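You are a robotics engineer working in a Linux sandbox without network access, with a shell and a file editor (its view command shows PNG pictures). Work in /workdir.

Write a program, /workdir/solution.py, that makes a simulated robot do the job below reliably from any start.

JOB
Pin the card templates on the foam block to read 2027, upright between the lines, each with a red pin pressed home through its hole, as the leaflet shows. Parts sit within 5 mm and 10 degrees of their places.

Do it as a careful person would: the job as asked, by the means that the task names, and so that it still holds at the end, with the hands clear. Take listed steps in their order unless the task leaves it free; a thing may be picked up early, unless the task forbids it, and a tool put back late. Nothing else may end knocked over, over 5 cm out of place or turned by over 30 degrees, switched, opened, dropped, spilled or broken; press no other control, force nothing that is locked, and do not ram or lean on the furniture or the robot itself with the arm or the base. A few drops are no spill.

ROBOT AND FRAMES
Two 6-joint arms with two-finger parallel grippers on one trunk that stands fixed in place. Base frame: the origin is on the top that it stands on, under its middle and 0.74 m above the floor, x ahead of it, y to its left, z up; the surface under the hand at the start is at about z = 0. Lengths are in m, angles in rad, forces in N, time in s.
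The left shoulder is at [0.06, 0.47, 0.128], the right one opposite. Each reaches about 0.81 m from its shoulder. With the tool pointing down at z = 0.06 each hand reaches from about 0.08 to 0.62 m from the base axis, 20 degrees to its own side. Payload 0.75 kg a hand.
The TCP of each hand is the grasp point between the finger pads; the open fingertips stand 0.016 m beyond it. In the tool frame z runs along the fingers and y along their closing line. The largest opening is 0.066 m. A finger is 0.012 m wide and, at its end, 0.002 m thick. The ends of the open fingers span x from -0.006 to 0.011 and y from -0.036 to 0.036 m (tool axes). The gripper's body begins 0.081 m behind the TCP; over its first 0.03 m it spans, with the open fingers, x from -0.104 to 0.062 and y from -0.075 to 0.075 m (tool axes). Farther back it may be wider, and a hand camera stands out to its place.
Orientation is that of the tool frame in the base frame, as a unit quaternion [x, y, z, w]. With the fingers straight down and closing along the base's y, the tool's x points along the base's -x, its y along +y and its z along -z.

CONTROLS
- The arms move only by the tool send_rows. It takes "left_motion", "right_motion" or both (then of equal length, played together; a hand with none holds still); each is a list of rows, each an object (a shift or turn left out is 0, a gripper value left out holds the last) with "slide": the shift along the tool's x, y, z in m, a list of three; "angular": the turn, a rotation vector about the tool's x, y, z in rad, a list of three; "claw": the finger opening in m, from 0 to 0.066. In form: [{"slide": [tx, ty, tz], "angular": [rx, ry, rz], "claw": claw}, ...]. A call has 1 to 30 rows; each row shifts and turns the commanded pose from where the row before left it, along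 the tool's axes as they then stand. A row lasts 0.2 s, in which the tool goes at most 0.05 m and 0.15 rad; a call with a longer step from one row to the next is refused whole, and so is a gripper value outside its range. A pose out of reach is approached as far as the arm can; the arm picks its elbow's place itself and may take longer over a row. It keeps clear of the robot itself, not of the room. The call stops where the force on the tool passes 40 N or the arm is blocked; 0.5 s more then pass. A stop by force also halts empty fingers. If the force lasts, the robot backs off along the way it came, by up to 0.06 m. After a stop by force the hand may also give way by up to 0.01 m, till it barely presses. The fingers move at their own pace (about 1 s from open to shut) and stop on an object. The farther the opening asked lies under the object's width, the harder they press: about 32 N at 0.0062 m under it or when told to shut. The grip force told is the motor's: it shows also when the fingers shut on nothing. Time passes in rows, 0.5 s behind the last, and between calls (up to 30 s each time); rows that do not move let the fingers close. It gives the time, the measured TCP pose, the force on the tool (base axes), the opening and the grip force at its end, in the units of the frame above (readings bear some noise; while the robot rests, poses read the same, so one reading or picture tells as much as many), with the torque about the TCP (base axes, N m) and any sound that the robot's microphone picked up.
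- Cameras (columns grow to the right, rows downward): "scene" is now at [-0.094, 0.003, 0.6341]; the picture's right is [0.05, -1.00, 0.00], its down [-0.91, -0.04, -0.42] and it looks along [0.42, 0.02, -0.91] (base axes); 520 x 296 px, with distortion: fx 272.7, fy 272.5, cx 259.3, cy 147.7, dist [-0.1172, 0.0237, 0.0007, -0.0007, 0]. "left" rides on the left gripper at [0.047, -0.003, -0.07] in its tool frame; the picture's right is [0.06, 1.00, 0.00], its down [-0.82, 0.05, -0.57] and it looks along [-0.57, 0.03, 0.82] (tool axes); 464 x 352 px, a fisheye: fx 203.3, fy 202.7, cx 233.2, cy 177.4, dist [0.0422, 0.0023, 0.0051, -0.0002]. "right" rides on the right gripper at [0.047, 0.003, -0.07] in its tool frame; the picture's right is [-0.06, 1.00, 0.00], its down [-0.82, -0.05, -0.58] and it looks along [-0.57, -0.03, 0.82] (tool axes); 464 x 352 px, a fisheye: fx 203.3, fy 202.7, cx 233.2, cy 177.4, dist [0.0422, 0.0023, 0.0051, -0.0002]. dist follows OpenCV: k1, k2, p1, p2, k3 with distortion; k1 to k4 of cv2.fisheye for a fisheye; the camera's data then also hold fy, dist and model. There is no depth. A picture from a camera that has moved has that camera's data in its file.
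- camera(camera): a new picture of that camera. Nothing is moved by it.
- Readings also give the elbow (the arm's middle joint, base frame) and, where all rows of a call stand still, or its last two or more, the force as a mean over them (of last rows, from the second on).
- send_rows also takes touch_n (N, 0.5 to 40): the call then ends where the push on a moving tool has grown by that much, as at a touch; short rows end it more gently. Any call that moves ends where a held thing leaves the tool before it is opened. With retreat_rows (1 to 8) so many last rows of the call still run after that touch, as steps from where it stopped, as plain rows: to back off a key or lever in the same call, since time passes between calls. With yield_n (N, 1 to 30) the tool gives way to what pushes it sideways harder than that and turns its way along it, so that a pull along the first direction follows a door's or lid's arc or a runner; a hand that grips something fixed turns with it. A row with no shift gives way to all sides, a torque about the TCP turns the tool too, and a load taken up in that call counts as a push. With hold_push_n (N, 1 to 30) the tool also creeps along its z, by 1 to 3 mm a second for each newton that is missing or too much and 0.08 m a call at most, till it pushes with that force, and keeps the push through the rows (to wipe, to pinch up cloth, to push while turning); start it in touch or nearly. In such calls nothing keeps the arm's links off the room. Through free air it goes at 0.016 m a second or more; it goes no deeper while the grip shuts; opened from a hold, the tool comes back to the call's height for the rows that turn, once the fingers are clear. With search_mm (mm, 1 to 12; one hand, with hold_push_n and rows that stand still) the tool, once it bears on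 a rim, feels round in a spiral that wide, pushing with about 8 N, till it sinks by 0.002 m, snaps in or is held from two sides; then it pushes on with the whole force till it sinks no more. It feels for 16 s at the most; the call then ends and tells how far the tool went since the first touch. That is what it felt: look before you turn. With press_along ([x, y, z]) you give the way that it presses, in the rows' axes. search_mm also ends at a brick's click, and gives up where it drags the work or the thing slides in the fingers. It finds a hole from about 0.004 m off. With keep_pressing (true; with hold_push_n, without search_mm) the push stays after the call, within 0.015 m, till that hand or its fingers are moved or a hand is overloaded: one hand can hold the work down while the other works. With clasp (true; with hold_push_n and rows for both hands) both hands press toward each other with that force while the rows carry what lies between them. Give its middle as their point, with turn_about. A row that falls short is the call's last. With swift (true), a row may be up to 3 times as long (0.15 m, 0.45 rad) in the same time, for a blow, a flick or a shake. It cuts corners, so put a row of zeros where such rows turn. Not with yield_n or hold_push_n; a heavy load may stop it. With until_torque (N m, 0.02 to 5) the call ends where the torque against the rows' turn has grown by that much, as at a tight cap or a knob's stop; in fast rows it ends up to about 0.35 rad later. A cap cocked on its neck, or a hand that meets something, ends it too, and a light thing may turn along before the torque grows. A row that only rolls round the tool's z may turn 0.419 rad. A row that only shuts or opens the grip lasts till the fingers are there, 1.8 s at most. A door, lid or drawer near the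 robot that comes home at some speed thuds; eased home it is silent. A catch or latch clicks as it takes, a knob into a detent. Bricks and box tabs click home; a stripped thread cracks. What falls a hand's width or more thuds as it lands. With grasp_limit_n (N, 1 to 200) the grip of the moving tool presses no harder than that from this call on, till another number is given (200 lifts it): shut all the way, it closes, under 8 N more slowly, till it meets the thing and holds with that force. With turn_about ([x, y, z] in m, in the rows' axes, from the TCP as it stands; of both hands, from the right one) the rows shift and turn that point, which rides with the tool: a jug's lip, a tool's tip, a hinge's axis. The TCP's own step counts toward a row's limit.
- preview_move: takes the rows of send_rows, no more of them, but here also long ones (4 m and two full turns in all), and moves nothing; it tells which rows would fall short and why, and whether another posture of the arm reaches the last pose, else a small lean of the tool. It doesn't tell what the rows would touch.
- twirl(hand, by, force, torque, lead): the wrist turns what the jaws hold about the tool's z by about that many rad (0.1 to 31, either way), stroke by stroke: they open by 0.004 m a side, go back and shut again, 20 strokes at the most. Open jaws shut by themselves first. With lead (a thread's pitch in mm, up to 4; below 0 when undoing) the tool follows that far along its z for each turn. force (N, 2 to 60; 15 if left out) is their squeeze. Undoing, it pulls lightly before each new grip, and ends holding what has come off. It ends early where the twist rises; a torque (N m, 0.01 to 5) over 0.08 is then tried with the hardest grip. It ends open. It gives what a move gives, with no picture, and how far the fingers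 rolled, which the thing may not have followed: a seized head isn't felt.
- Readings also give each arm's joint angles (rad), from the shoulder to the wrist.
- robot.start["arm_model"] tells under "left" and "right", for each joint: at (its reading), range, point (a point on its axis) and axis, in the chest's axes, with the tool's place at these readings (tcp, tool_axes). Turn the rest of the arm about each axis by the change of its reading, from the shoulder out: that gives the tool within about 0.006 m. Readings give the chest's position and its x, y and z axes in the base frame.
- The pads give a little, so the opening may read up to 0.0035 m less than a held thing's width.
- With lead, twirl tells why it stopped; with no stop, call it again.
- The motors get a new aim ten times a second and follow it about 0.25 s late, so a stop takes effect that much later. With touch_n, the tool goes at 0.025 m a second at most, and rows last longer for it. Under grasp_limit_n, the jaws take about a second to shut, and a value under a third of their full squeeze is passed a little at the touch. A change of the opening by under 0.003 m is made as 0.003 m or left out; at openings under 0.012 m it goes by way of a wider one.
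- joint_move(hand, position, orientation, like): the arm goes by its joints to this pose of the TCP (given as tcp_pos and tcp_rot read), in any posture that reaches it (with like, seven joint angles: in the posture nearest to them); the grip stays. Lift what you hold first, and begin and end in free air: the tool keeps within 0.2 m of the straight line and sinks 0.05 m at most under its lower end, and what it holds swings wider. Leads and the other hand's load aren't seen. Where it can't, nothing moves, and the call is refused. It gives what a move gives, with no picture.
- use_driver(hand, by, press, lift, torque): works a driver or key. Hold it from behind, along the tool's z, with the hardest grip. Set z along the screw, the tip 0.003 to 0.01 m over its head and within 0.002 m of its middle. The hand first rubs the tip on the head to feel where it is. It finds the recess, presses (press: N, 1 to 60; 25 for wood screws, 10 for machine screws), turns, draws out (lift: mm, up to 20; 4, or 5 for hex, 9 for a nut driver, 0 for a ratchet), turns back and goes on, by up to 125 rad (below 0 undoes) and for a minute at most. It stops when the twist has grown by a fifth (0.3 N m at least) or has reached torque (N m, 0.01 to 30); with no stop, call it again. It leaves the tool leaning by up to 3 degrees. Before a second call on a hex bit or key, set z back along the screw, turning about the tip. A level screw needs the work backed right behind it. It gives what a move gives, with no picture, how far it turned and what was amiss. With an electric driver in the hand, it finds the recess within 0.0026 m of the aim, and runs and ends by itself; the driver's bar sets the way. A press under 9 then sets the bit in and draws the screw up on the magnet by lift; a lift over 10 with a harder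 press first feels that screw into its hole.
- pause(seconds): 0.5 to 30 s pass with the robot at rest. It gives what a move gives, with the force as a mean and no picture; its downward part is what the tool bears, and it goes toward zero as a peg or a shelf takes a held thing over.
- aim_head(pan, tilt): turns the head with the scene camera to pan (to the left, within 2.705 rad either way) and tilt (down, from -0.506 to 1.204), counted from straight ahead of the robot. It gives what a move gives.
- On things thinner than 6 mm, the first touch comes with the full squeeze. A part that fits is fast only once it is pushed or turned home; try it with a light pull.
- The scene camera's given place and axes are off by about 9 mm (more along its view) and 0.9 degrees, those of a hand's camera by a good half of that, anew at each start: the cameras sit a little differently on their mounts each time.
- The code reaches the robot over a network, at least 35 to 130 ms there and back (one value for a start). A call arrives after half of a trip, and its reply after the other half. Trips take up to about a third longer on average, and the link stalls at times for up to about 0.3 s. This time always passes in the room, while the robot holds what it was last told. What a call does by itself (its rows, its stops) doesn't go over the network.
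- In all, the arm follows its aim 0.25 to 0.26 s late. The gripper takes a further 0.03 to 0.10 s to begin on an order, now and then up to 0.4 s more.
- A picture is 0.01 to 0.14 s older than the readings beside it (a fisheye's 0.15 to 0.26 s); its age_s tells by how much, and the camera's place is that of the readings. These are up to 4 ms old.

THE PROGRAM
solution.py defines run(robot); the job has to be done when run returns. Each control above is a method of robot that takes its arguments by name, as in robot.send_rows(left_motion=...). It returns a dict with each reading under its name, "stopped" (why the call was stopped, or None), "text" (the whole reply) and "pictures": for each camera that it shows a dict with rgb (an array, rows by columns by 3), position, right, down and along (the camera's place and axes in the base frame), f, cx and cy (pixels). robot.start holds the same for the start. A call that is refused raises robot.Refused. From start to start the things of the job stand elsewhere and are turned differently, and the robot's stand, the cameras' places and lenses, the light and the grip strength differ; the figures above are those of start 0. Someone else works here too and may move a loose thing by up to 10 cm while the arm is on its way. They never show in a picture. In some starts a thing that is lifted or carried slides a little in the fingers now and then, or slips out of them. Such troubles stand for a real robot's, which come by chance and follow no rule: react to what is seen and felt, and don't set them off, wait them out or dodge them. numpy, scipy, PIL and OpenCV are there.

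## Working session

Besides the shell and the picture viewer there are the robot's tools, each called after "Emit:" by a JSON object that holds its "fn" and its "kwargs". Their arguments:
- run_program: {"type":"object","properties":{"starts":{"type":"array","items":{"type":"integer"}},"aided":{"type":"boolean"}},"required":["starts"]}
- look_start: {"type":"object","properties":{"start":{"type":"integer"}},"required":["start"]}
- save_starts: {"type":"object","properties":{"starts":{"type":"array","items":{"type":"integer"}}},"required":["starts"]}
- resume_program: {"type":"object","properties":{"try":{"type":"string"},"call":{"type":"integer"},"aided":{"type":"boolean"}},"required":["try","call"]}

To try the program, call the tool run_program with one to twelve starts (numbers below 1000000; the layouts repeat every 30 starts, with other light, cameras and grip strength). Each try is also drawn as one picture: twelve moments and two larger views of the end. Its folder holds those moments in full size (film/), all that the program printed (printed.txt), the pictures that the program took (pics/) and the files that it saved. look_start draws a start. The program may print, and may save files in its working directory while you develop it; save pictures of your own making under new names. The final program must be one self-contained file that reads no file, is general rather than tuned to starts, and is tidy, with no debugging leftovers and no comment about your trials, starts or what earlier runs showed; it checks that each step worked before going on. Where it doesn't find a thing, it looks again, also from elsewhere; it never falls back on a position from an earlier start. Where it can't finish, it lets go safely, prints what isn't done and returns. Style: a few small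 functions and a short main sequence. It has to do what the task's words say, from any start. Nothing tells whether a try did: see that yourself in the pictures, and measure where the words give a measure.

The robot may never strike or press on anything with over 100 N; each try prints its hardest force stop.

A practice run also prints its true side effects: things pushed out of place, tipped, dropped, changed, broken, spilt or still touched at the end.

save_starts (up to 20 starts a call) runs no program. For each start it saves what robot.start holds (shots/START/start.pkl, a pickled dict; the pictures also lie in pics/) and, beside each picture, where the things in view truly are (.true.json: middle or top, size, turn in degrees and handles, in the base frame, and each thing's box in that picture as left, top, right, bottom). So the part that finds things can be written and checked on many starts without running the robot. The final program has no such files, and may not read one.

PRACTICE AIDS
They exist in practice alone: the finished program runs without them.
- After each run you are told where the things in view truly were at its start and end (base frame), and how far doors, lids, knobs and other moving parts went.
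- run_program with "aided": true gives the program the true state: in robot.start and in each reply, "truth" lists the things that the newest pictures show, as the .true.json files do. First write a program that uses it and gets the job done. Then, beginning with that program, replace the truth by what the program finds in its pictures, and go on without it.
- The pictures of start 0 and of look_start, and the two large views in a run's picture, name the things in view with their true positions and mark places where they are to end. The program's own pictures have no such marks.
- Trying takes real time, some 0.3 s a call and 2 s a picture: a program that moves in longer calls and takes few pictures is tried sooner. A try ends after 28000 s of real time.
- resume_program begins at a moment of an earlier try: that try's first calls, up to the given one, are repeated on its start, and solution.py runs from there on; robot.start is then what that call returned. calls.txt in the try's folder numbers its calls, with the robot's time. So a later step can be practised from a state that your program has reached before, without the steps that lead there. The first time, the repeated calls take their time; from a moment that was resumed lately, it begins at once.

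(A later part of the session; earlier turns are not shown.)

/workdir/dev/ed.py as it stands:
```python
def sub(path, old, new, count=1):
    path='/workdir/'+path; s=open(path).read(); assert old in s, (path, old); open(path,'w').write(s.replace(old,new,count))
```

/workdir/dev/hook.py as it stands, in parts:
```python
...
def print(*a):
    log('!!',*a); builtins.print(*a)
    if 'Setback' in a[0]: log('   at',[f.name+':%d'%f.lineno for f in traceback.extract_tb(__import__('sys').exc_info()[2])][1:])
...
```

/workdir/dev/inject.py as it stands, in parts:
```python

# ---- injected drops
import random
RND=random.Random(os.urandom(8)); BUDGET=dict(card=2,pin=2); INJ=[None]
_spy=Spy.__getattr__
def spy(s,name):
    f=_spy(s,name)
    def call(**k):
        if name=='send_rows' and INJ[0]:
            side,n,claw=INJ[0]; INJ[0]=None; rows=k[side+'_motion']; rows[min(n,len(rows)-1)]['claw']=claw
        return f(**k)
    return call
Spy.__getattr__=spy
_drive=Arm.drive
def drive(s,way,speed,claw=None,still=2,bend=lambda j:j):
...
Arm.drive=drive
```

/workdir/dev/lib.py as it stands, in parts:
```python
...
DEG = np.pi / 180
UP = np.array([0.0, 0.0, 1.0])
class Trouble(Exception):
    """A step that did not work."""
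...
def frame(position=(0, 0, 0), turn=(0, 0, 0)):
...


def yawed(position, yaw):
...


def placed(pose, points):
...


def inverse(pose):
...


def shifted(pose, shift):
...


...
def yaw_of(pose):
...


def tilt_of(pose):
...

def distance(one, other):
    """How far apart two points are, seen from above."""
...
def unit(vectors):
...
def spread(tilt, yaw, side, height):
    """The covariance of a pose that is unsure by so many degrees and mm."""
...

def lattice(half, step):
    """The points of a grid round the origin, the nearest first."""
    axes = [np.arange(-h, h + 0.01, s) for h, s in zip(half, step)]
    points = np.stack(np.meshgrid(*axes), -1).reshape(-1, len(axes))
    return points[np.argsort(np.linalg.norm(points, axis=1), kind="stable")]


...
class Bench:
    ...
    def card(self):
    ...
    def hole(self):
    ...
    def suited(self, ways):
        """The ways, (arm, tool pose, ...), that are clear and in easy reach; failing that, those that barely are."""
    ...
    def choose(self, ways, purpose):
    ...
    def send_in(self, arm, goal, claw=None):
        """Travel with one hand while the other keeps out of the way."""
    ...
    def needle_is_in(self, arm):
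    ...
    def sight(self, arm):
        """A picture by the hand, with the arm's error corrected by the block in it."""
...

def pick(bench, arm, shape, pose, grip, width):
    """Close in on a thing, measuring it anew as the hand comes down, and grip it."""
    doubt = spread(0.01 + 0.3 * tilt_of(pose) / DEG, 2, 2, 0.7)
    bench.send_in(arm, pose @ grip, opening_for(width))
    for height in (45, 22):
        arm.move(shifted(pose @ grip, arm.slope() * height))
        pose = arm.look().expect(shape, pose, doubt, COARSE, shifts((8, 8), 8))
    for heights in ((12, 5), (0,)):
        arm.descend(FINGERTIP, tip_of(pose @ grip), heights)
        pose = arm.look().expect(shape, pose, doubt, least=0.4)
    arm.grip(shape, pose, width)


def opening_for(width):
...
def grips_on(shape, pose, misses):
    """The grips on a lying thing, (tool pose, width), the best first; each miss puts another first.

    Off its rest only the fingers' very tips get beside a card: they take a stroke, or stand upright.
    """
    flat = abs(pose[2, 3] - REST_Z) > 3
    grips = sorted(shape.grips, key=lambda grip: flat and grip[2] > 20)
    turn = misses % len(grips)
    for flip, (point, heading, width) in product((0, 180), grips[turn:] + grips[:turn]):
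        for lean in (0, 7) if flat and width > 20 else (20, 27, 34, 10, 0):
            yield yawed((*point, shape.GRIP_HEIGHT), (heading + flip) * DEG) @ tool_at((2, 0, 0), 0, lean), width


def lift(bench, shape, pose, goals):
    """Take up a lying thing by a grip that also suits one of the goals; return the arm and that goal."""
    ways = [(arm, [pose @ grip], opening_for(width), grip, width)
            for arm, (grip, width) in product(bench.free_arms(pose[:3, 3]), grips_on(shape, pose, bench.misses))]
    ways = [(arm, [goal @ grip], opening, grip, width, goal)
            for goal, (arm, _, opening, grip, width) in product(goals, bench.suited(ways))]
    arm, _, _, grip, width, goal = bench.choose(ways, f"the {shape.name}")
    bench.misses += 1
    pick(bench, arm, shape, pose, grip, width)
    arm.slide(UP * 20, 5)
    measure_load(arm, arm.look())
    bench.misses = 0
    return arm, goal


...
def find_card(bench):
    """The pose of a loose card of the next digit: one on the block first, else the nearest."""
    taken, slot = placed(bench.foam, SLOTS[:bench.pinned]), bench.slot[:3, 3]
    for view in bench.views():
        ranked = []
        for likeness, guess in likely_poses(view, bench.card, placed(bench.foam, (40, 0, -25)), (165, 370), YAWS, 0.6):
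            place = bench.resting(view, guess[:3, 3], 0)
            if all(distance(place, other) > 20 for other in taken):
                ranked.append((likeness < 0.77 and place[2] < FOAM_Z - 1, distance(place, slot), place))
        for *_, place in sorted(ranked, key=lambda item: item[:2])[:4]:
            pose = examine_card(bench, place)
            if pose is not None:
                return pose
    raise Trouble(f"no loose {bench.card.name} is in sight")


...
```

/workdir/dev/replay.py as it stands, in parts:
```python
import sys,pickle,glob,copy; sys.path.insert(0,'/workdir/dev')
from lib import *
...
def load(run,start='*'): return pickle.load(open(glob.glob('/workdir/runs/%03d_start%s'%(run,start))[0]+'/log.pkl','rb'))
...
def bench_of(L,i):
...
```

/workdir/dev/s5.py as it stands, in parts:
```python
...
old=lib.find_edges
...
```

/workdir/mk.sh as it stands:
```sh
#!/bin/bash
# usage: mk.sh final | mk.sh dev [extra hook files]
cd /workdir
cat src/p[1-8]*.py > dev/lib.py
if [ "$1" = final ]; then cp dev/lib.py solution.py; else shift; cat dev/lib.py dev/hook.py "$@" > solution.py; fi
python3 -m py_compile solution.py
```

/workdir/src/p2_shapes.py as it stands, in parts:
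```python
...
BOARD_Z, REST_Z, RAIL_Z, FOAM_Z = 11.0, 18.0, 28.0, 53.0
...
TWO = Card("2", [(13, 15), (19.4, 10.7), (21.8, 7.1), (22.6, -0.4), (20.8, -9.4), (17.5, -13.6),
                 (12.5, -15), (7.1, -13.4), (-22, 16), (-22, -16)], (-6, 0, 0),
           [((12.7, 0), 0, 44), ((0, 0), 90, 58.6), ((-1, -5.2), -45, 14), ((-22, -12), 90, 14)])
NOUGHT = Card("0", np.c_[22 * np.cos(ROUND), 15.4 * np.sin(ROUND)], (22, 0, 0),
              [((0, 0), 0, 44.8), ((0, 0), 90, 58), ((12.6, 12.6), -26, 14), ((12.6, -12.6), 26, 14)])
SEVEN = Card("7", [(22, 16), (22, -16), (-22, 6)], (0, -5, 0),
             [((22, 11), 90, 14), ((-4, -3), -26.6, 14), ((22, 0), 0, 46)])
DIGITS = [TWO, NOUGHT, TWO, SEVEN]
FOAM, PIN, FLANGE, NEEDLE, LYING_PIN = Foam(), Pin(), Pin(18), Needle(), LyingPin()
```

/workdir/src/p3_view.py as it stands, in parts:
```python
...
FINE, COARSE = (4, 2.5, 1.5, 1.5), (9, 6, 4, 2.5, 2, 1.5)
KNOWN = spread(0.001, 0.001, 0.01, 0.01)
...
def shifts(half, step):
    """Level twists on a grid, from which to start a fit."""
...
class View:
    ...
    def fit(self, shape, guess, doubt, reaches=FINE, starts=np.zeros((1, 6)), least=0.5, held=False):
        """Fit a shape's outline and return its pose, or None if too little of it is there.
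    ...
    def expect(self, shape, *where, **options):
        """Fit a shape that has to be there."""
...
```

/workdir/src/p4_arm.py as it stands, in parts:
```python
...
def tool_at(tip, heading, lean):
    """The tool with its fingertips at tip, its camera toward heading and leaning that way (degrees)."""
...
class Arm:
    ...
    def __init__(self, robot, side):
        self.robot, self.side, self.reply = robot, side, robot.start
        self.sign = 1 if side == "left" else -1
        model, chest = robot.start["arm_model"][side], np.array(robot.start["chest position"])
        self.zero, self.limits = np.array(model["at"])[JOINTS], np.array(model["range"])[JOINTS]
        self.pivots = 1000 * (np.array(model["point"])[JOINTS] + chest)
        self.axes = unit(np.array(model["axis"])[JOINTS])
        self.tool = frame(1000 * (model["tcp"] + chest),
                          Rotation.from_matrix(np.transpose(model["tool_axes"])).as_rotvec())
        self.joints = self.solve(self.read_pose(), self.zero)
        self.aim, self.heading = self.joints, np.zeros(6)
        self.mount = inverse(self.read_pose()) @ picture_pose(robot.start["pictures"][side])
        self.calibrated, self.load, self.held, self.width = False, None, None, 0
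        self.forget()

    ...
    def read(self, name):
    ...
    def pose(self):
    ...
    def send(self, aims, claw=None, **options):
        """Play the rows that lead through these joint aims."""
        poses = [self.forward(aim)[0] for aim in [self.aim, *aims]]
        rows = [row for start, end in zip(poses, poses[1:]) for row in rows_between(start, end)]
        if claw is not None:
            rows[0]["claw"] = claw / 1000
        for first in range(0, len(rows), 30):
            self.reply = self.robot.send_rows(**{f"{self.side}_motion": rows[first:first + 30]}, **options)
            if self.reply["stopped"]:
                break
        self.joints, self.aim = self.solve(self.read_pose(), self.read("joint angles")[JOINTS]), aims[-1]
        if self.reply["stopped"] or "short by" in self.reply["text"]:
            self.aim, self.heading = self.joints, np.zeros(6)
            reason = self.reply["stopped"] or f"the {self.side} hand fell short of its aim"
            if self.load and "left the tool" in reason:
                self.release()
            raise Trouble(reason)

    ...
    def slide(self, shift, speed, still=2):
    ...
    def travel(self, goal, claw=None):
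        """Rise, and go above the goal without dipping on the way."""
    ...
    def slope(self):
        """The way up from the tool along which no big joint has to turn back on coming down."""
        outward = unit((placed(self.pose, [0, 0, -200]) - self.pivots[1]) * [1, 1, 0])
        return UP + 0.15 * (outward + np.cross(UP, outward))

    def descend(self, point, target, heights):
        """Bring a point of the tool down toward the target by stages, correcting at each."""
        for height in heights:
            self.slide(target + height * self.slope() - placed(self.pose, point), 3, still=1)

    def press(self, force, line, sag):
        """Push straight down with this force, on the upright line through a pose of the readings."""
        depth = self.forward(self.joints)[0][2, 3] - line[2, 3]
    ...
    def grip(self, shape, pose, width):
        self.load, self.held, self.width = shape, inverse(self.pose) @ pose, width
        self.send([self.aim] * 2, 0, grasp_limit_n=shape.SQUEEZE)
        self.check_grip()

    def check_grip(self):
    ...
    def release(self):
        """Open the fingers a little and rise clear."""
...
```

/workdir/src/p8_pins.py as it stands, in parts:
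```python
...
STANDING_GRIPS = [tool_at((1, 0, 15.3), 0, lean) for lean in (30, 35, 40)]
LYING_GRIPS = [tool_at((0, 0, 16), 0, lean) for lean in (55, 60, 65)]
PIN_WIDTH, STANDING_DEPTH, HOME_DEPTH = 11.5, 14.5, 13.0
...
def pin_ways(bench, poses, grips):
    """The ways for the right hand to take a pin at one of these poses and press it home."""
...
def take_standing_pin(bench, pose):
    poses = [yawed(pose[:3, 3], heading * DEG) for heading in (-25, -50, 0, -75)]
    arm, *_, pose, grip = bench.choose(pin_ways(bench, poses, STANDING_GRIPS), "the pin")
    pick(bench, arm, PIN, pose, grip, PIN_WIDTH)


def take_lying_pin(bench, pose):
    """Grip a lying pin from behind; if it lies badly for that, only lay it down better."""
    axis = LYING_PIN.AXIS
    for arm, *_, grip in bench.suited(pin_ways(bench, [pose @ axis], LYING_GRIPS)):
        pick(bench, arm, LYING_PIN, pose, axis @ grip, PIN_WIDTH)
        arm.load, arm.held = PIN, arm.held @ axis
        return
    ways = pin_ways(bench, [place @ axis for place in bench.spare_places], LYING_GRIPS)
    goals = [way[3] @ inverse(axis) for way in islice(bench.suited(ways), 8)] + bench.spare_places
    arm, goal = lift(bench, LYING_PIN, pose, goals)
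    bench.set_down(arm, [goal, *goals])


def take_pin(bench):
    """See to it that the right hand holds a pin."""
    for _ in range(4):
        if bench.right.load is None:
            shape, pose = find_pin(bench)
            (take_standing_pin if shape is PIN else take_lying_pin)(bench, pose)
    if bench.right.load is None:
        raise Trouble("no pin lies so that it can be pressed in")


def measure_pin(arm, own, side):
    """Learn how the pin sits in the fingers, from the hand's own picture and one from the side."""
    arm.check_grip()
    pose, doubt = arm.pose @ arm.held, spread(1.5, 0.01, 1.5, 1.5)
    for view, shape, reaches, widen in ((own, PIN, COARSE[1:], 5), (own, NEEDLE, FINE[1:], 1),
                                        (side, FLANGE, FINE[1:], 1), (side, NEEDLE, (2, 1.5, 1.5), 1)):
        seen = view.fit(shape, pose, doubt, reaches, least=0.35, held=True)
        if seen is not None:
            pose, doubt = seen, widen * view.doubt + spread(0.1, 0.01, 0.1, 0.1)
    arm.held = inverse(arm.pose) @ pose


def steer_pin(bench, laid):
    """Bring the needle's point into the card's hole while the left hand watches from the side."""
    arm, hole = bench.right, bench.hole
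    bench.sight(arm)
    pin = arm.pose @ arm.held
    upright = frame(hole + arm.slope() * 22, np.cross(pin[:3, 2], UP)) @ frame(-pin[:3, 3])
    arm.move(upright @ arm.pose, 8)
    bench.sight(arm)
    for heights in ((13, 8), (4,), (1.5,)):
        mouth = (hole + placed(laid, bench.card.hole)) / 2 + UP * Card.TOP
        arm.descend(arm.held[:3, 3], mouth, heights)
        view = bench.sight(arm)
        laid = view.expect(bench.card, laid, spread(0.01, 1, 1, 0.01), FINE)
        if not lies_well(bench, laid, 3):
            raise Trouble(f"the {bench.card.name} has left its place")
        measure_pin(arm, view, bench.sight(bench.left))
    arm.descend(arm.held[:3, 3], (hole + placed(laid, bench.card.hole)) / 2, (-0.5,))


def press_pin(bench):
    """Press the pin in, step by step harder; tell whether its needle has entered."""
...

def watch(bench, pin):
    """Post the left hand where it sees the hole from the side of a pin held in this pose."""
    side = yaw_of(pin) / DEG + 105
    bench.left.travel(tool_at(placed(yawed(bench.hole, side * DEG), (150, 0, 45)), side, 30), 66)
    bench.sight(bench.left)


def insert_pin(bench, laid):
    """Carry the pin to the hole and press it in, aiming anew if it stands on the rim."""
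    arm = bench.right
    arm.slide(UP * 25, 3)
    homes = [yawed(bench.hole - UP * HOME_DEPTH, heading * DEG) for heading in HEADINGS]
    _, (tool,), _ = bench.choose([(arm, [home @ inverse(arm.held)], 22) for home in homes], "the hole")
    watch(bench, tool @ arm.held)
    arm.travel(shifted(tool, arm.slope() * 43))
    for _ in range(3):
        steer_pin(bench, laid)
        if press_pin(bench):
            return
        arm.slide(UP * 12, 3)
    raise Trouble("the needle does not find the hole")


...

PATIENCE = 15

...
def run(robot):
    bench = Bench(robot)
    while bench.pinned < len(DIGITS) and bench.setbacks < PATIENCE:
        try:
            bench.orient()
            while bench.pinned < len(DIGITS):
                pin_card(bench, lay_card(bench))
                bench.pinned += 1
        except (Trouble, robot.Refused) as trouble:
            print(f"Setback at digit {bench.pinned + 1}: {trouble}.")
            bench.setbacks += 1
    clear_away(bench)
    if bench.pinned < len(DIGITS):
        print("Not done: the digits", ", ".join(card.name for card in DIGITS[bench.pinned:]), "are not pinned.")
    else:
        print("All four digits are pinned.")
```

```bash
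cd /workdir; grep -h -A1 "  push" runs/02[45]*/log.txt | grep -v "^--" | grep -v "^    v" | cut -c1-200; grep -h "RESULT pin" runs/02[45]*/log.txt | awk '{print $0}' | cut -c1-60 | paste - - - 
```

```text
  push h-34 l28 [ 1.2  0.5 -0.2] 3:[ 0.7 -0.  -2.5]3 6:-6.6/4 8:-9.1/7 10:-13.8/8* 11:-18.1/10 0:[  0.2  -0.3 -18.6]7 True
  push h-35 l29 [ 0.3  1.7 -0.4] 3:[ 0.2  1.4 -1.9]4 6:-4.9/4 8:-7.1/8 10:-9.2/9 11:-14.8/8* 0:[  0.2   1.4 -14.8]1 True
  push h-35 l29 [ 0.3 -0.1  0.2] 3:[ 2.6  1.8 -0.5]2 6:-1.9/5 8:-4.4/3 10:-7.6/6 11:-11.6/6* 12:-14.9/10 0:[  0.7   0.3 -15. ]3 True
  push h-35 l29 [-0.1 -1.1 -0.5] 3:[-0.2 -0.9 -2.1]3 6:-5.9/4 8:-7.7/6 10:-9.0/8 11:-12.1/7* 12:-14.8/9 0:[ -0.3  -1.6 -14.6]5 True
  push h-35 l29 [ 0.4 -0.5 -0.5] 3:[ 0.6 -1.  -5.5]2 6:-8.9/9 8:-13.5/8* 10:-18.3/10 0:[  0.8  -0.1 -17.2]5 True
  push h-34 l30 [ 0.2 -0.8 -0.7] 3:[-0.1 -0.4 -3.2]3 6:-7.5/5 8:-13.1/6* 10:-18.7/8 0:[  0.1  -0.8 -18. ]9 True
  push h-35 l29 [ 0.3 -0.  -0.6] 3:[ 0.5 -0.  -1.3]4 6:-1.8/6 8:-4.0/4 10:-7.5/7 11:-12.5/6* 12:-15.3/10 0:[  1.2  -0.4 -15.6]7 True
  push h-35 l30 [ 1.1 -0.2 -0.5] 3:[ 1.1 -0.5 -2.2]4 6:-5.5/4 8:-8.2/6 10:-12.3/6* 11:-14.7/10 0:[  0.5  -0.  -14.9]7 True
  push h-65 l29 [ 0.2 -0.1  0.8] 3:[-0.4 -2.7 -1. ]-0 6:-2.5/1 8:-3.8/4 10:-4.3/5 11:-8.1/6 12:-9.7/8 13:-14.6/8* 0:[  0.9  -1.7 -14.1]1 True
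  push h-34 l29 [ 0.6 -0.6  3.4] 3:[ 1.4  0.3 -0.5]0 6:-3.4/5 8:-11.0/5 10:-18.1/8* 0:[  0.7   0.1 -17.6]6 True
  push h-34 l29 [ 0.6 -0.4  0.4] 3:[ 0.4 -0.2 -1.9]3 6:-6.2/6 8:-9.3/9 10:-14.4/8* 0:[  0.4  -0.1 -14.6]2 True
  push h-35 l29 [ 1.  -0.2  0.2] 3:[ 0.7 -0.2 -1.7]4 6:-6.3/4 8:-8.7/9 10:-13.9/8* 11:-18.5/10 0:[  1.2  -0.1 -16.7]5 True
  push h-49 l34 [ 0.8 -0.2  1.5] 3:[ 0.8 -2.4  0.1]-1 6:-1.7/2 8:-2.2/3 10:-3.5/6 11:-6.7/7 12:-7.0/9 13:-8.1/11 14:-8.3/10 15:-8.4/13 16:-8.7/15 18:-8.8/15 0:[ 1.9 -2.5 -7.9]-2 True
  push h-50 l34 [ 2.1 -0.1 -7.2] 3:[ 2.2 -0.3 -7.4]2 6:-8.2/7 8:-8.9/7 10:-13.5/8* 11:-16.6/10 0:[  2.5  -0.5 -15.2]4 True
  push h-35 l29 [ 0.3 -0.7 -0.3] 3:[ 0.5  1.2 -2.1]3 6:-6.5/4 8:-9.3/10 10:-16.5/7* 0:[  0.1   1.4 -18. ]5 True
  push h-34 l29 [0.2 0.7 2.1] 3:[-0.1 -0.3 -1.4]2 6:-6.5/4 8:-9.0/9 10:-13.5/9* 11:-16.7/11 0:[  0.2   0.4 -16.4]3 True
  push h-34 l29 [ 0.2 -0.2 -0.3] 3:[ 0.1 -0.6 -1.8]2 6:-6.2/4 8:-8.9/8 10:-14.2/8* 0:[ -0.   -0.5 -14.3]7 True
  push h-36 l29 [ 0.4 -0.8  0.2] 3:[ 0.2 -1.1 -0.8]2 6:-5.9/2 8:-8.7/8 10:-13.7/8* 11:-17.9/12 0:[  0.8  -1.1 -17. ]7 True
  push h-35 l29 [ 0.2 -0.8  0.3] 3:[ 0.1 -0.4 -2.4]4 6:-6.5/4 8:-9.2/8 10:-15.4/10* 0:[  0.2  -0.2 -15.5]2 True
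  push h-35 l30 [ 0.6 -0.1  0.4] 3:[ 0.4 -1.  -2.1]3 6:-8.1/4 8:-14.3/7 0:[  0.9  -1.  -14.1]8 True
  push h-35 l29 [ 1.  0. -0.] 3:[ 0.5 -0.3 -2.1]4 6:-4.1/7 8:-7.5/7 10:-9.7/11 11:-15.3/7* 0:[  0.9   1.2 -15.6]3 True
  push h-34 l53 [-0.4 -0.3  0.5] 3:[ 0.2  0.3 -1. ]3 6:-5.1/4 8:-8.1/8 10:-13.9/6* 11:-17.0/9 0:[  0.7  -0.4 -16.6]3 True
  push h-36 l65 [ 1.6 -0.2 -0. ] 3:[ 1.7 -0.1 -1.5]3 6:-3.6/5 8:-7.3/8 10:-9.2/11 11:-13.6/8* 12:-16.5/11 0:[  0.4  -0.1 -16.2]6 True
  push h-34 l34 [-0.5  0.7 -0.2] 3:[-1.  -0.6 -0.4]-1 6:-2.9/4 8:-6.3/6 10:-6.3/4 11:-7.0/6 12:-7.3/7 13:-9.3/5 14:-13.0/10* 15:-15.3/9 0:[  0.3  -1.2 -14.5]1 True
  push h-35 l29 [ 0.4  1.1 -0.4] 3:[ 0.6  1.7 -2.1]3 6:-2.5/6 8:-6.2/6 10:-8.3/7 11:-13.4/10* 12:-18.2/9 0:[  0.9   1.5 -17.8]6 True
  push h-35 l54 [ 0.2  0.2 -0.5] 3:[ 0.  -0.  -2.1]5 6:-7.0/6 8:-9.0/9 10:-14.4/8* 0:[  0.8   0.  -14.8]4 True
  push h-33 l54 [ 1.2 -0.4 -0.2] 3:[ 0.9 -0.1 -1. ]4 6:-5.3/4 8:-8.4/7 10:-12.7/7* 11:-15.7/12 0:[  0.8   0.1 -15.6]5 True
  push h-34 l28 [1.  0.6 0.2] 3:[ 1.2 -0.6 -2. ]2 6:-5.6/3 8:-6.7/0 10:-7.2/5 11:-8.0/7 12:-8.7/7 13:-9.0/7 14:-12.7/6* 15:-16.3/11 0:[  1.4  -1.9 -13.5]-0 True
  push h-34 l30 [ 1.2 -0.1  1.2] 3:[ 1.3 -1.  -2.6]2 6:-9.1/5 8:-15.4/9 0:[  1.8  -0.9 -14.9]8 True
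  push h-34 l54 [-0.5  1.2  0.8] 3:[-2.2 -2.  -4.8]2 6:-13.7/2 8:-21.2/5 0:[ -2.2  -2.4 -21.1]6 True
  push h-25 l30 [ -1.2  -4.1 -11.7] 3:[ -0.9  -3.3 -12.2]7 6:-12.3/9 8:-12.2/14 10:-12.3/14 11:-12.3/15 12:-12.3/16 13:-12.3/18 14:-12.3/19 15:-12.3/18 16:-12.5/22 18:-12.5/24 0:[ -0.2  -1.7 -12.2]6 T
  push h-33 l53 [-0.5 -0.3 -0.7] 3:[-0.5 -0.4 -2.1]4 6:-6.2/4 8:-8.5/10 10:-13.5/7* 11:-17.7/10 0:[  0.   -0.3 -16. ]4 True
  push h-34 l54 [ 0.5 -0.2  0.1] 3:[ 0.2 -0.5 -1.1]4 6:-4.8/3 8:-7.9/7 10:-12.8/5* 11:-16.6/9 0:[  0.8  -1.5 -15.4]7 True
  push h-35 l29 [ 0.5 -0.3 -1.4] 3:[ 0.2 -0.5 -2.8]5 6:-7.0/5 8:-12.9/7* 10:-17.5/10 0:[  0.5  -0.4 -16.4]4 True
  push h-35 l29 [ 0.1  0.8 -0.3] 3:[ 0.   0.6 -2.5]4 6:-7.2/4 8:-11.8/6* 10:-16.4/9 0:[  0.6   0.4 -16.1]3 True
  push h-35 l30 [-0.1  0.4 -0.6] 3:[-0.2  0.2 -0.9]3 6:-2.7/6 8:-6.3/4 10:-11.7/5* 11:-14.9/12 0:[  0.9  -0.4 -15.2]5 True
  push h-35 l29 [-0.  -0.6 -0.4] 3:[ 0.7 -0.4 -1.1]5 6:-3.4/6 8:-7.5/6 10:-12.2/6* 11:-15.6/10 0:[  1.4  -0.6 -15.8]5 True
  push h-35 l28 [0.8 0.8 3.2] 3:[ 0.3 -0.1 -1.3]2 6:-4.5/3 8:-6.2/2 10:-7.8/4 11:-9.0/9 12:-11.9/6* 13:-15.7/11 0:[  0.5  -0.2 -14.2]3 True
  push h-35 l29 [ 0.  -0.1  0.6] 3:[ 0.3  0.1 -1.9]3 6:-6.2/6 8:-12.5/4* 10:-19.2/7 0:[  0.3  -0.1 -19.9]8 True
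  push h-35 l29 [ 0.1  1.1 -1.1] 3:[ 0.1  0.5 -2.5]4 6:-5.5/4 8:-7.5/7 10:-12.7/5* 11:-15.9/8 0:[  0.3   0.5 -15.6]7 True
  push h-35 l55 [ 1.1 -0.   0.4] 3:[ 1.  -0.1 -2.2]4 6:-6.3/4 8:-8.6/8 10:-13.8/8* 11:-16.5/10 0:[  0.5  -0.  -15.7]7 True
  push h-35 l28 [1.3 0.2 2. ] 3:[ 0.4 -1.1 -1.5]2 6:-3.8/1 8:-6.1/2 10:-9.8/4 11:-12.7/5* 12:-13.5/9 13:-15.4/9 0:[  0.2  -1.1 -13.7]-2 True
  push h-36 l29 [ 0.2  0.1 -0.3] 3:[ 0.3 -0.2 -2.5]3 6:-6.5/6 8:-9.2/9 10:-16.8/6* 0:[  0.1  -0.3 -16.8]6 True
  push h-35 l29 [ 0.2  0.9 -0.6] 3:[-0.2  0.4 -1.8]3 6:-6.2/5 8:-9.2/10 10:-13.3/8* 11:-17.0/10 0:[  0.5  -0.3 -16.6]3 True
  push h-35 l52 [ 0.8  0.4 -0.3] 3:[ 0.5 -0.1 -2.2]3 6:-5.5/3 8:-6.7/9 10:-8.2/12 11:-8.6/14 12:-9.3/14 13:-13.0/9* 14:-16.6/10 0:[  1.   -0.2 -15.7]6 True
 RESULT pin 0 [ -0.1   0.  -12.9] m 0.94	 RESULT pin 1 [  0.   0. -13.] m 0.94	 RESULT pin 2 [  0.    0.1 -12.8] m 0.93
 RESULT pin 3 [  0.7  -0.2 -12.5] m 0.83	 RESULT pin 0 [  0.   -0.1 -12.8] m 0.85	 RESULT pin 1 [  0.    0.  -13.2] m 0.90
 RESULT pin 2 [ -0.1   0.1 -12.5] m 0.88	 RESULT pin 3 [  0.2  -0.2 -13. ] m 0.85	 RESULT pin 0 [ -0.2   0.1 -13.2] m 0.83
 RESULT pin 1 [ -0.    0.  -13.1] m 0.83	 RESULT pin 2 [ -0.3   0.1 -13.1] m 0.87	 RESULT pin 3 [ -0.3   0.2 -12.6] m 0.88
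 RESULT pin 0 [ -0.2   0.  -12.8] m 0.86	 RESULT pin 1 [  0.1  -0.  -13.2] m 0.89	 RESULT pin 2 [ -0.3   0.2 -12.6] m 0.88
 RESULT pin 3 [  0.6  -0.1 -12.4] m 0.83	 RESULT pin 0 [  0.1  -0.2 -12.8] m 0.85	 RESULT pin 0 [ -0.    0.  -12.7] m 0.92
 RESULT pin 1 [ -0.5   0.3 -14. ] m 0.92	 RESULT pin 2 [ -0.2   0.1 -12.7] m 0.91	 RESULT pin 3 [  0.2  -0.  -12.6] m 0.89
 RESULT pin 0 [  0.2  -0.2 -13. ] m 0.87	 RESULT pin 1 [ -0.2  -0.  -13.2] m 0.92	 RESULT pin 2 [ -0.3   0.1 -12.8] m 0.87
 RESULT pin 3 [  0.3   0.1 -12.7] m 0.81	 RESULT pin 0 [ -0.1  -0.1 -13.3] m 0.89	 RESULT pin 1 [ -2.4   0.3 -13. ] m 0.88
 RESULT pin 2 [ -0.3   0.  -12.8] m 0.93	 RESULT pin 3 [  0.6  -0.2 -12.5] m 0.81	 RESULT pin 0 [ -0.2   0.  -13. ] m 0.86
 RESULT pin 1 [ -0.1  -0.1 -13.1] m 0.93	 RESULT pin 2 [ -0.4   0.2 -12.8] m 0.88	 RESULT pin 3 [  0.1   0.1 -12.5] m 0.88
 RESULT pin 0 [  0.2  -0.  -12.7] m 0.86	 RESULT pin 1 [  0.1  -0.  -13. ] m 0.82	 RESULT pin 2 [ -0.1  -0.  -12.8] m 0.89
 RESULT pin 3 [  0.4  -0.2 -12.5] m 0.86	 RESULT pin 0 [ -0.2   0.  -12.7] m 0.84	 RESULT pin 1 [ -0.3   0.1 -13.3] m 0.88
 RESULT pin 2 [ -0.4   0.1 -13. ] m 0.88	 RESULT pin 3 [  0.3  -0.1 -12.8] m 0.78	
```

```bash
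cd /workdir; cp -r src old/src_$(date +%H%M); cat > /tmp/e1.py <<'E'
import sys; sys.path.insert(0,'/workdir/dev')
from ed import sub
# geometry helper
sub('src/p1_geom.py','''def lattice(half, step):''','''def rotated(options, turns):
    return [*options[turns % len(options):], *options[:turns % len(options)]]


def lattice(half, step):''')
# grips
sub('src/p2_shapes.py','''[((12.7, 0), 0, 44), ((0, 0), 90, 58.6), ((-1, -5.2), -45, 14), ((-22, -12), 90, 14)])''',
 '''[((12.7, 0), 0, 44), ((-1, -5.2), -45, 14), ((22.4, 0), 90, 14), ((0, 0), 90, 58.6), ((-22, -12), 90, 14)])''')
# arm
sub('src/p4_arm.py','''        outward = unit((placed(self.pose, [0, 0, -200]) - self.pivots[1]) * [1, 1, 0])
        return UP + 0.15 * (outward + np.cross(UP, outward))
''','''        outward = unit((placed(self.pose, [0, 0, -200]) - self.pivots[1]) * [1, 1, 0])
        ways = [UP + 0.15 * (outward + side * np.cross(UP, outward)) for side in (1, -1)]
        return min(ways, key=lambda way: abs(way @ self.pose[:3, 1]))
''')
sub('src/p4_arm.py','''        """The way up from the tool along which no big joint has to turn back on coming down."""''',
'''        """A way up along which no big joint has to turn back on coming down, nor the fingers move sideways."""''')
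sub('src/p4_arm.py','''            self.slide(target + height * self.slope() - placed(self.pose, point), 3, still=1)
''','''            self.slide(target + height * self.slope() - placed(self.pose, point), 3, still=1)
            if (placed(self.pose, point) - target)[2] > height + 4.5 and self.read("ft_force")[2] > 12:
                raise Trouble(f"something is in the {self.side} hand's way")
''')
sub('src/p4_arm.py','''        self.calibrated, self.load, self.held, self.width = False, None, None, 0
''','''        self.load, self.held, self.width = None, None, 0
        self.calibrated = self.snapped = False
''')
sub('src/p4_arm.py','''            if self.reply["stopped"]:
                break
''','''            self.snapped |= "snap" in self.reply["text"]
            if self.reply["stopped"]:
                break
''')
sub('src/p4_arm.py','''        self.load, self.held, self.width = shape, inverse(self.pose) @ pose, width
''','''        self.load, self.held, self.width, self.snapped = shape, inverse(self.pose) @ pose, width, False
''')
# cards
sub('src/p7_cards.py','''    doubt = spread(0.01 + 0.3 * tilt_of(pose) / DEG, 2, 2, 0.7)
''','''    tilt = tilt_of(pose) / DEG
    doubt = spread(0.01 + 0.3 * tilt, 2, 2, 0.7 + 0.2 * tilt)
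    bench.misses += 1
''')
sub('src/p7_cards.py','''    Off its rest only the fingers' very tips get beside a card: they take a stroke, or stand upright.
    """
    flat = abs(pose[2, 3] - REST_Z) > 3
    grips = sorted(shape.grips, key=lambda grip: flat and grip[2] > 20)
    turn = misses % len(grips)
    for flip, (point, heading, width) in product((0, 180), grips[turn:] + grips[:turn]):
        for lean in (0, 7) if flat and width > 20 else (20, 27, 34, 10, 0):
            yield yawed((*point, shape.GRIP_HEIGHT), (heading + flip) * DEG) @ tool_at((2, 0, 0), 0, lean), width
''','''    Off its rest only the fingers' very tips get beside a card, and they hold just a single stroke.
    """
    on_rest = abs(pose[2, 3] - REST_Z) < 3 and tilt_of(pose) < 5 * DEG
    grips = rotated([grip for grip in shape.grips if on_rest or grip[2] < 20], misses)
    for flip, (point, heading, width), lean in product((0, 180), grips, (20, 27, 34, 10, 0)):
        yield yawed((*point, shape.GRIP_HEIGHT), (heading + flip) * DEG) @ tool_at((2, 0, 0), 0, lean), width
''')
sub('src/p7_cards.py','''    bench.misses += 1
    pick(bench, arm, shape, pose, grip, width)
''','''    pick(bench, arm, shape, pose, grip, width)
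''')
sub('src/p7_cards.py','''                ranked.append((likeness < 0.77 and place[2] < FOAM_Z - 1, distance(place, slot), place))''',
'''                unlikely = likeness < 0.77 and place[2] < FOAM_Z - 1 and not bench.setbacks
                ranked.append((unlikely, distance(place, slot), place))''')
E
python3 /tmp/e1.py; python3 - <<'E'
import sys; sys.path.insert(0,'/workdir/dev')
from lib import *
im=np.full((420,1200,3),255,'uint8')
new={'2':[((12.7, 0), 0, 44), ((-1, -5.2), -45, 14), ((22.4, 0), 90, 14), ((0, 0), 90, 58.6), ((-22, -12), 90, 14)],
'0':[((0, 0), 0, 44.8), ((12.6, 12.6), -26, 14), ((12.6, -12.6), 26, 14),((-12.6, 12.6), 26, 14),((-12.6, -12.6), -26, 14),((0,15.4),0,14),((0,-15.4),0,14),((-22,0),90,14), ((0, 0), 90, 58)],'7':SEVEN.grips}
for i,c in enumerate((TWO,NOUGHT,SEVEN)):
    P=lambda p:(int(200+400*i-5*p[1]),int(210-5*p[0]))
    for p in c.points: cv2.circle(im,P(p),1,(0,0,0),-1)
    cv2.circle(im,P(c.hole),10,(0,0,0),1)
    for k,(pt,h,w) in enumerate(new[c.name]):
        d=np.array([np.cos(h*DEG),np.sin(h*DEG)]); n=np.array([-d[1],d[0]]); col=[(255,0,0),(0,160,0),(0,0,255),(200,0,200),(0,160,160),(160,160,0),(90,90,90),(0,90,200),(200,90,0)][k]
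        for s in (1,-1):
            m=np.array(pt)+s*n*(opening_for(w)/2+1); cv2.line(im,P(m-5*d),P(m+5*d),col,8)
        cv2.circle(im,P(pt),4,col,-1)
cv2.imwrite('/workdir/v/grips.png',im)
E
```

```text
(no output)
```

View /workdir/v/grips.png

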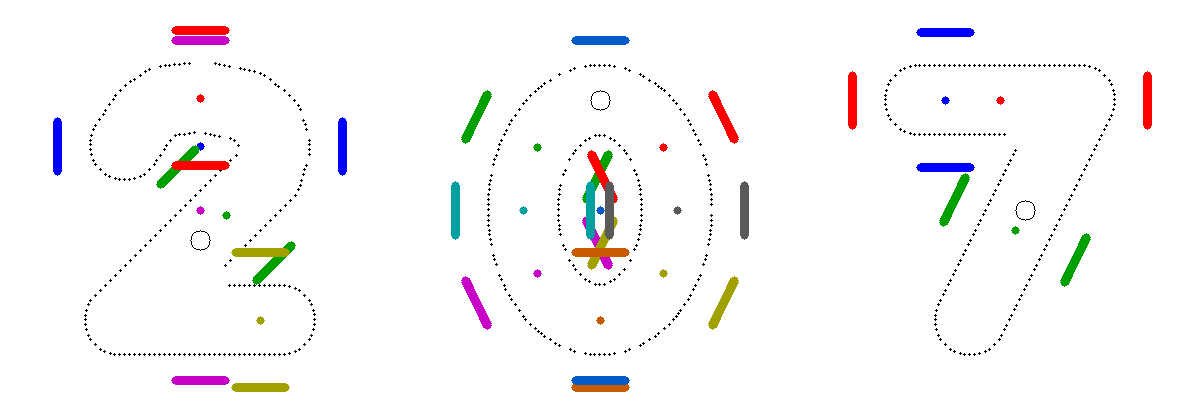

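```bash
cd /workdir; cat > /tmp/e2.py <<'E'
import sys; sys.path.insert(0,'/workdir/dev')
from ed import sub
sub('src/p2_shapes.py','''[((12.7, 0), 0, 44), ((-1, -5.2), -45, 14), ((22.4, 0), 90, 14), ((0, 0), 90, 58.6), ((-22, -12), 90, 14)])''',
 '''[((12.7, 0), 0, 44), ((0, 0), 90, 58.6), ((-1, -5.2), -45, 14), ((22.4, 1.5), 90, 14), ((-22, -14), 90, 14)])''')
sub('src/p2_shapes.py','''              [((0, 0), 0, 44.8), ((0, 0), 90, 58), ((12.6, 12.6), -26, 14), ((12.6, -12.6), 26, 14)])''',
'''              [((0, 0), 0, 44.8), ((0, 0), 90, 58), ((12.6, 12.6), -26, 14), ((12.6, -12.6), 26, 14),
               ((-22, 0), 90, 14), ((-12.6, 12.6), 26, 14), ((-12.6, -12.6), -26, 14)])''')
sub('src/p2_shapes.py','''             [((22, 11), 90, 14), ((-4, -3), -26.6, 14), ((22, 0), 0, 46)])''',
'''             [((22, 11), 90, 14), ((-4, -3), -26.6, 14), ((22, 0), 0, 46), ((-15, 2.5), -26.6, 14)])''')
P='src/p8_pins.py'
sub(P,'''    poses = [yawed(pose[:3, 3], heading * DEG) for heading in (-25, -50, 0, -75)]
    arm, *_, pose, grip = bench.choose(pin_ways(bench, poses, STANDING_GRIPS), "the pin")
''','''    poses = [yawed(pose[:3, 3], heading * DEG) for heading in rotated((-25, -50, 0, -75), bench.misses)]
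    arm, *_, pose, grip = bench.choose(pin_ways(bench, poses, STANDING_GRIPS), "the pin")
''')
sub(P,'''    """Grip a lying pin from behind; if it lies badly for that, only lay it down better."""
    axis = LYING_PIN.AXIS
    for arm, *_, grip in bench.suited(pin_ways(bench, [pose @ axis], LYING_GRIPS)):
''','''    """Grip a lying pin from behind; if it lies badly for that, only lay it down better.

    On the white block its needle does not show, so from there it always goes to the board first.
    """
    axis, on_block = LYING_PIN.AXIS, pose[2, 3] > FOAM_Z - 5
    for arm, *_, grip in bench.suited([] if on_block else pin_ways(bench, [pose @ axis], LYING_GRIPS)):
''')
sub(P,'''    if bench.right.load is None:
        raise Trouble("no pin lies so that it can be pressed in")
''','''    if bench.right.load is None:
        raise Trouble("no pin lies so that it can be pressed in")
    bench.misses = 0


def side_view(bench, laid):
    """A picture by the left hand; along the block, the card tells its place better than the block does."""
    view = bench.sight(bench.left)
    bench.left.cov[6:8, 6:8] += 16 * np.eye(2)
    view.fit(bench.card, laid, KNOWN, COARSE[1:], shifts((6, 6), 6))
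    return view
''')
sub(P,'''    """Learn how the pin sits in the fingers, from the hand's own picture and one from the side."""
    arm.check_grip()
    pose, doubt = arm.pose @ arm.held, spread(1.5, 0.01, 1.5, 1.5)
''','''    """Learn from two pictures how the pin sits in the fingers; tell whether its needle shows."""
    arm.check_grip()
    pose, doubt, shows = arm.pose @ arm.held, spread(1.5, 0.01, 1.5, 1.5), False
''')
sub(P,'''            pose, doubt = seen, widen * view.doubt + spread(0.1, 0.01, 0.1, 0.1)
    arm.held = inverse(arm.pose) @ pose
''','''            pose, doubt = seen, widen * view.doubt + spread(0.1, 0.01, 0.1, 0.1)
            shows |= shape is NEEDLE
    arm.held = inverse(arm.pose) @ pose
    return shows
''')
sub(P,'''    bench.sight(arm)
    for heights in ((13, 8), (4,), (1.5,)):
''','''    bench.sight(arm)
    needle_shows = False
    for heights in ((13, 8), (4,), (1.5,)):
''')
sub(P,'''        measure_pin(arm, view, bench.sight(bench.left))
''','''        needle_shows |= measure_pin(arm, view, side_view(bench, laid))
    if not needle_shows:
        arm.load, arm.held = LYING_PIN, arm.held @ inverse(LYING_PIN.AXIS)
        raise Trouble("the needle does not point at the hole")
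''')
sub(P,'''    watch(bench, tool @ arm.held)
    arm.travel(shifted(tool, arm.slope() * 43))
''','''    bench.send_in(arm, shifted(tool, arm.slope() * 43))
    watch(bench)
''')
sub(P,'''def watch(bench, pin):
    """Post the left hand where it sees the hole from the side of a pin held in this pose."""
    side = yaw_of(pin) / DEG + 105
''','''def watch(bench):
    """Post the left hand where it sees the hole from the side of the right hand."""
    side = yaw_of(bench.right.pose @ bench.right.held) / DEG + 105
''')
sub(P,'''    arm, hole = bench.right, bench.hole
    take_pin(bench)
    if bench.needle_is_in(arm):
        watch(bench, arm.pose @ arm.held)
        press_pin(bench)
    else:
        insert_pin(bench, laid)
    arm.release()
    pin = bench.sight(bench.left).expect(PIN, frame(hole - UP * 12), spread(1, 0.01, 1, 3), COARSE[1:])
    if hole[2] - pin[2, 3] < HOME_DEPTH - 1.2:
''','''    take_pin(bench)
    arm, again = bench.right, bench.needle_is_in(bench.right)
    if again:
        watch(bench)
        press_pin(bench)
    else:
        insert_pin(bench, laid)
    arm.release()
    guess = frame(placed(laid, bench.card.hole) - UP * 12)
    pin = side_view(bench, laid).expect(PIN, guess, spread(1, 0.01, 1, 3), COARSE[1:])
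    if FOAM_Z - pin[2, 3] < HOME_DEPTH - 1.2 or not (arm.snapped or again):
''')
sub(P,'PATIENCE = 15','PATIENCE = 8')
sub(P,'''                bench.pinned += 1
''','''                bench.pinned, bench.setbacks = bench.pinned + 1, 0
''')
E
python3 /tmp/e2.py; ./mk.sh dev dev/inject.py; cat > dev/a2.py <<'E'
from replay import *
for run,start in [(25,s) for s in (16,17,18,19,20,21,22)]+[(24,s) for s in (6,9,10,11)]:
    L=load(run,start); out=[]
    for i,l in enumerate(L):
        names=[f[0] for f in l['fits']]
        if l['state'].get('side')=='left' and names[-1:]==['Pin'] and 'Needle' not in names and names[0]=='Foam':
            b=bench_of(L,i)
            laid=next(f[5] for j in range(i-1,0,-1) for f in L[j]['fits'][::-1] if f[0] in '027' and f[5] is not None)
            v=view(L,i); arm=v.owner; arm.look=lambda v=v: v; b.left=arm
            try: side_view(b,laid)
            except Trouble: out.append('nofoam'); continue
            m=v.match
            pin=v.fit(PIN,frame(placed(laid,b.card.hole)-UP*12),spread(1,0.01,1,3),COARSE[1:]); old=l['fits'][-1][5]
            out.append('%d: c%.2f %s (old %s) m%.2f off %.1f'%(b.pinned,m,'-' if pin is None else '%.1f'%(53-pin[2,3]),'-' if old is None else '%.1f'%(53-old[2,3]),v.match,distance(placed(laid,b.card.hole),b.hole)))
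    print(run,start); print('   '+'\n   '.join(out))
E
cd dev; python3 a2.py
```

```text
25 16
   0: c0.88 12.8 (old 12.8) m0.86 off 1.2
25 17
   0: c0.89 12.9 (old 12.7) m0.92 off 1.4
   1: c0.70 - (old -) m0.23 off 0.6
   1: c0.83 13.5 (old 14.0) m0.91 off 0.2
   2: c0.84 12.5 (old 12.7) m0.91 off 0.4
   3: c0.93 12.6 (old 12.6) m0.88 off 1.5
25 18
   0: c0.86 13.2 (old 13.0) m0.87 off 0.2
   1: c0.86 12.9 (old 13.2) m0.91 off 2.5
   2: c0.84 12.4 (old 12.8) m0.88 off 0.3
   3: c0.90 13.2 (old 12.7) m0.79 off 1.5
25 19
   0: c0.87 12.5 (old 13.3) m0.90 off 1.5
   1: c0.79 - (old -) m0.17 off 1.3
   1: c0.94 10.7 (old 11.0) m0.93 off 2.0
   1: c0.89 - (old 11.1) m0.08 off 43.7
   1: c0.82 - (old 13.0) m0.21 off 43.7
   2: c0.77 12.8 (old 12.8) m0.95 off 0.4
   3: c0.91 12.8 (old 12.5) m0.79 off 1.4
25 20
   0: c0.89 13.0 (old 13.0) m0.87 off 0.7
   1: c0.87 13.0 (old 13.1) m0.93 off 2.0
   2: c0.84 12.6 (old 12.8) m0.88 off 1.2
   3: c0.90 12.5 (old 12.5) m0.88 off 1.5
25 21
   0: c0.85 12.8 (old 12.7) m0.86 off 0.8
   1: c0.87 13.3 (old 13.0) m0.82 off 0.8
   2: c0.83 12.8 (old 12.8) m0.89 off 1.1
   3: c0.86 12.4 (old 12.5) m0.86 off 1.5
25 22
   0: c0.88 12.6 (old 12.7) m0.83 off 0.5
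   1: c0.91 13.3 (old 13.3) m0.87 off 0.6
   2: c0.81 12.6 (old 13.0) m0.89 off 1.3
   3: c0.90 12.4 (old 12.8) m0.78 off 1.5
24 6
   0: c0.87 12.8 (old 13.2) m0.84 off 1.1
   1: c0.92 12.8 (old 13.1) m0.81 off 0.7
   2: c0.84 13.0 (old 13.1) m0.88 off 1.6
   3: c0.94 12.5 (old 12.6) m0.86 off 0.8
24 9
   0: c0.85 7.6 (old 7.5) m0.93 off 0.7
   0: c0.93 7.4 (old 6.6) m0.85 off 0.5
   0: c0.85 13.1 (old 12.8) m0.86 off 0.5
   1: c0.91 13.5 (old 13.2) m0.90 off 1.0
   2: c0.78 12.4 (old 12.6) m0.87 off 1.0
   3: c0.89 12.5 (old 12.4) m0.83 off 0.8
24 10
   0: c0.88 12.2 (old 12.9) m0.95 off 0.9
   1: c0.87 13.1 (old 13.0) m0.94 off 1.1
   2: c0.83 12.3 (old 12.8) m0.93 off 0.5
   3: c0.92 12.8 (old 12.5) m0.83 off 0.7
24 11
   0: c0.87 12.7 (old 12.8) m0.85 off 1.1
   1: c0.90 13.6 (old 13.2) m0.91 off 1.0
   2: c0.84 12.7 (old 12.5) m0.88 off 0.9
   3: c0.93 13.0 (old 13.0) m0.85 off 0.9
```

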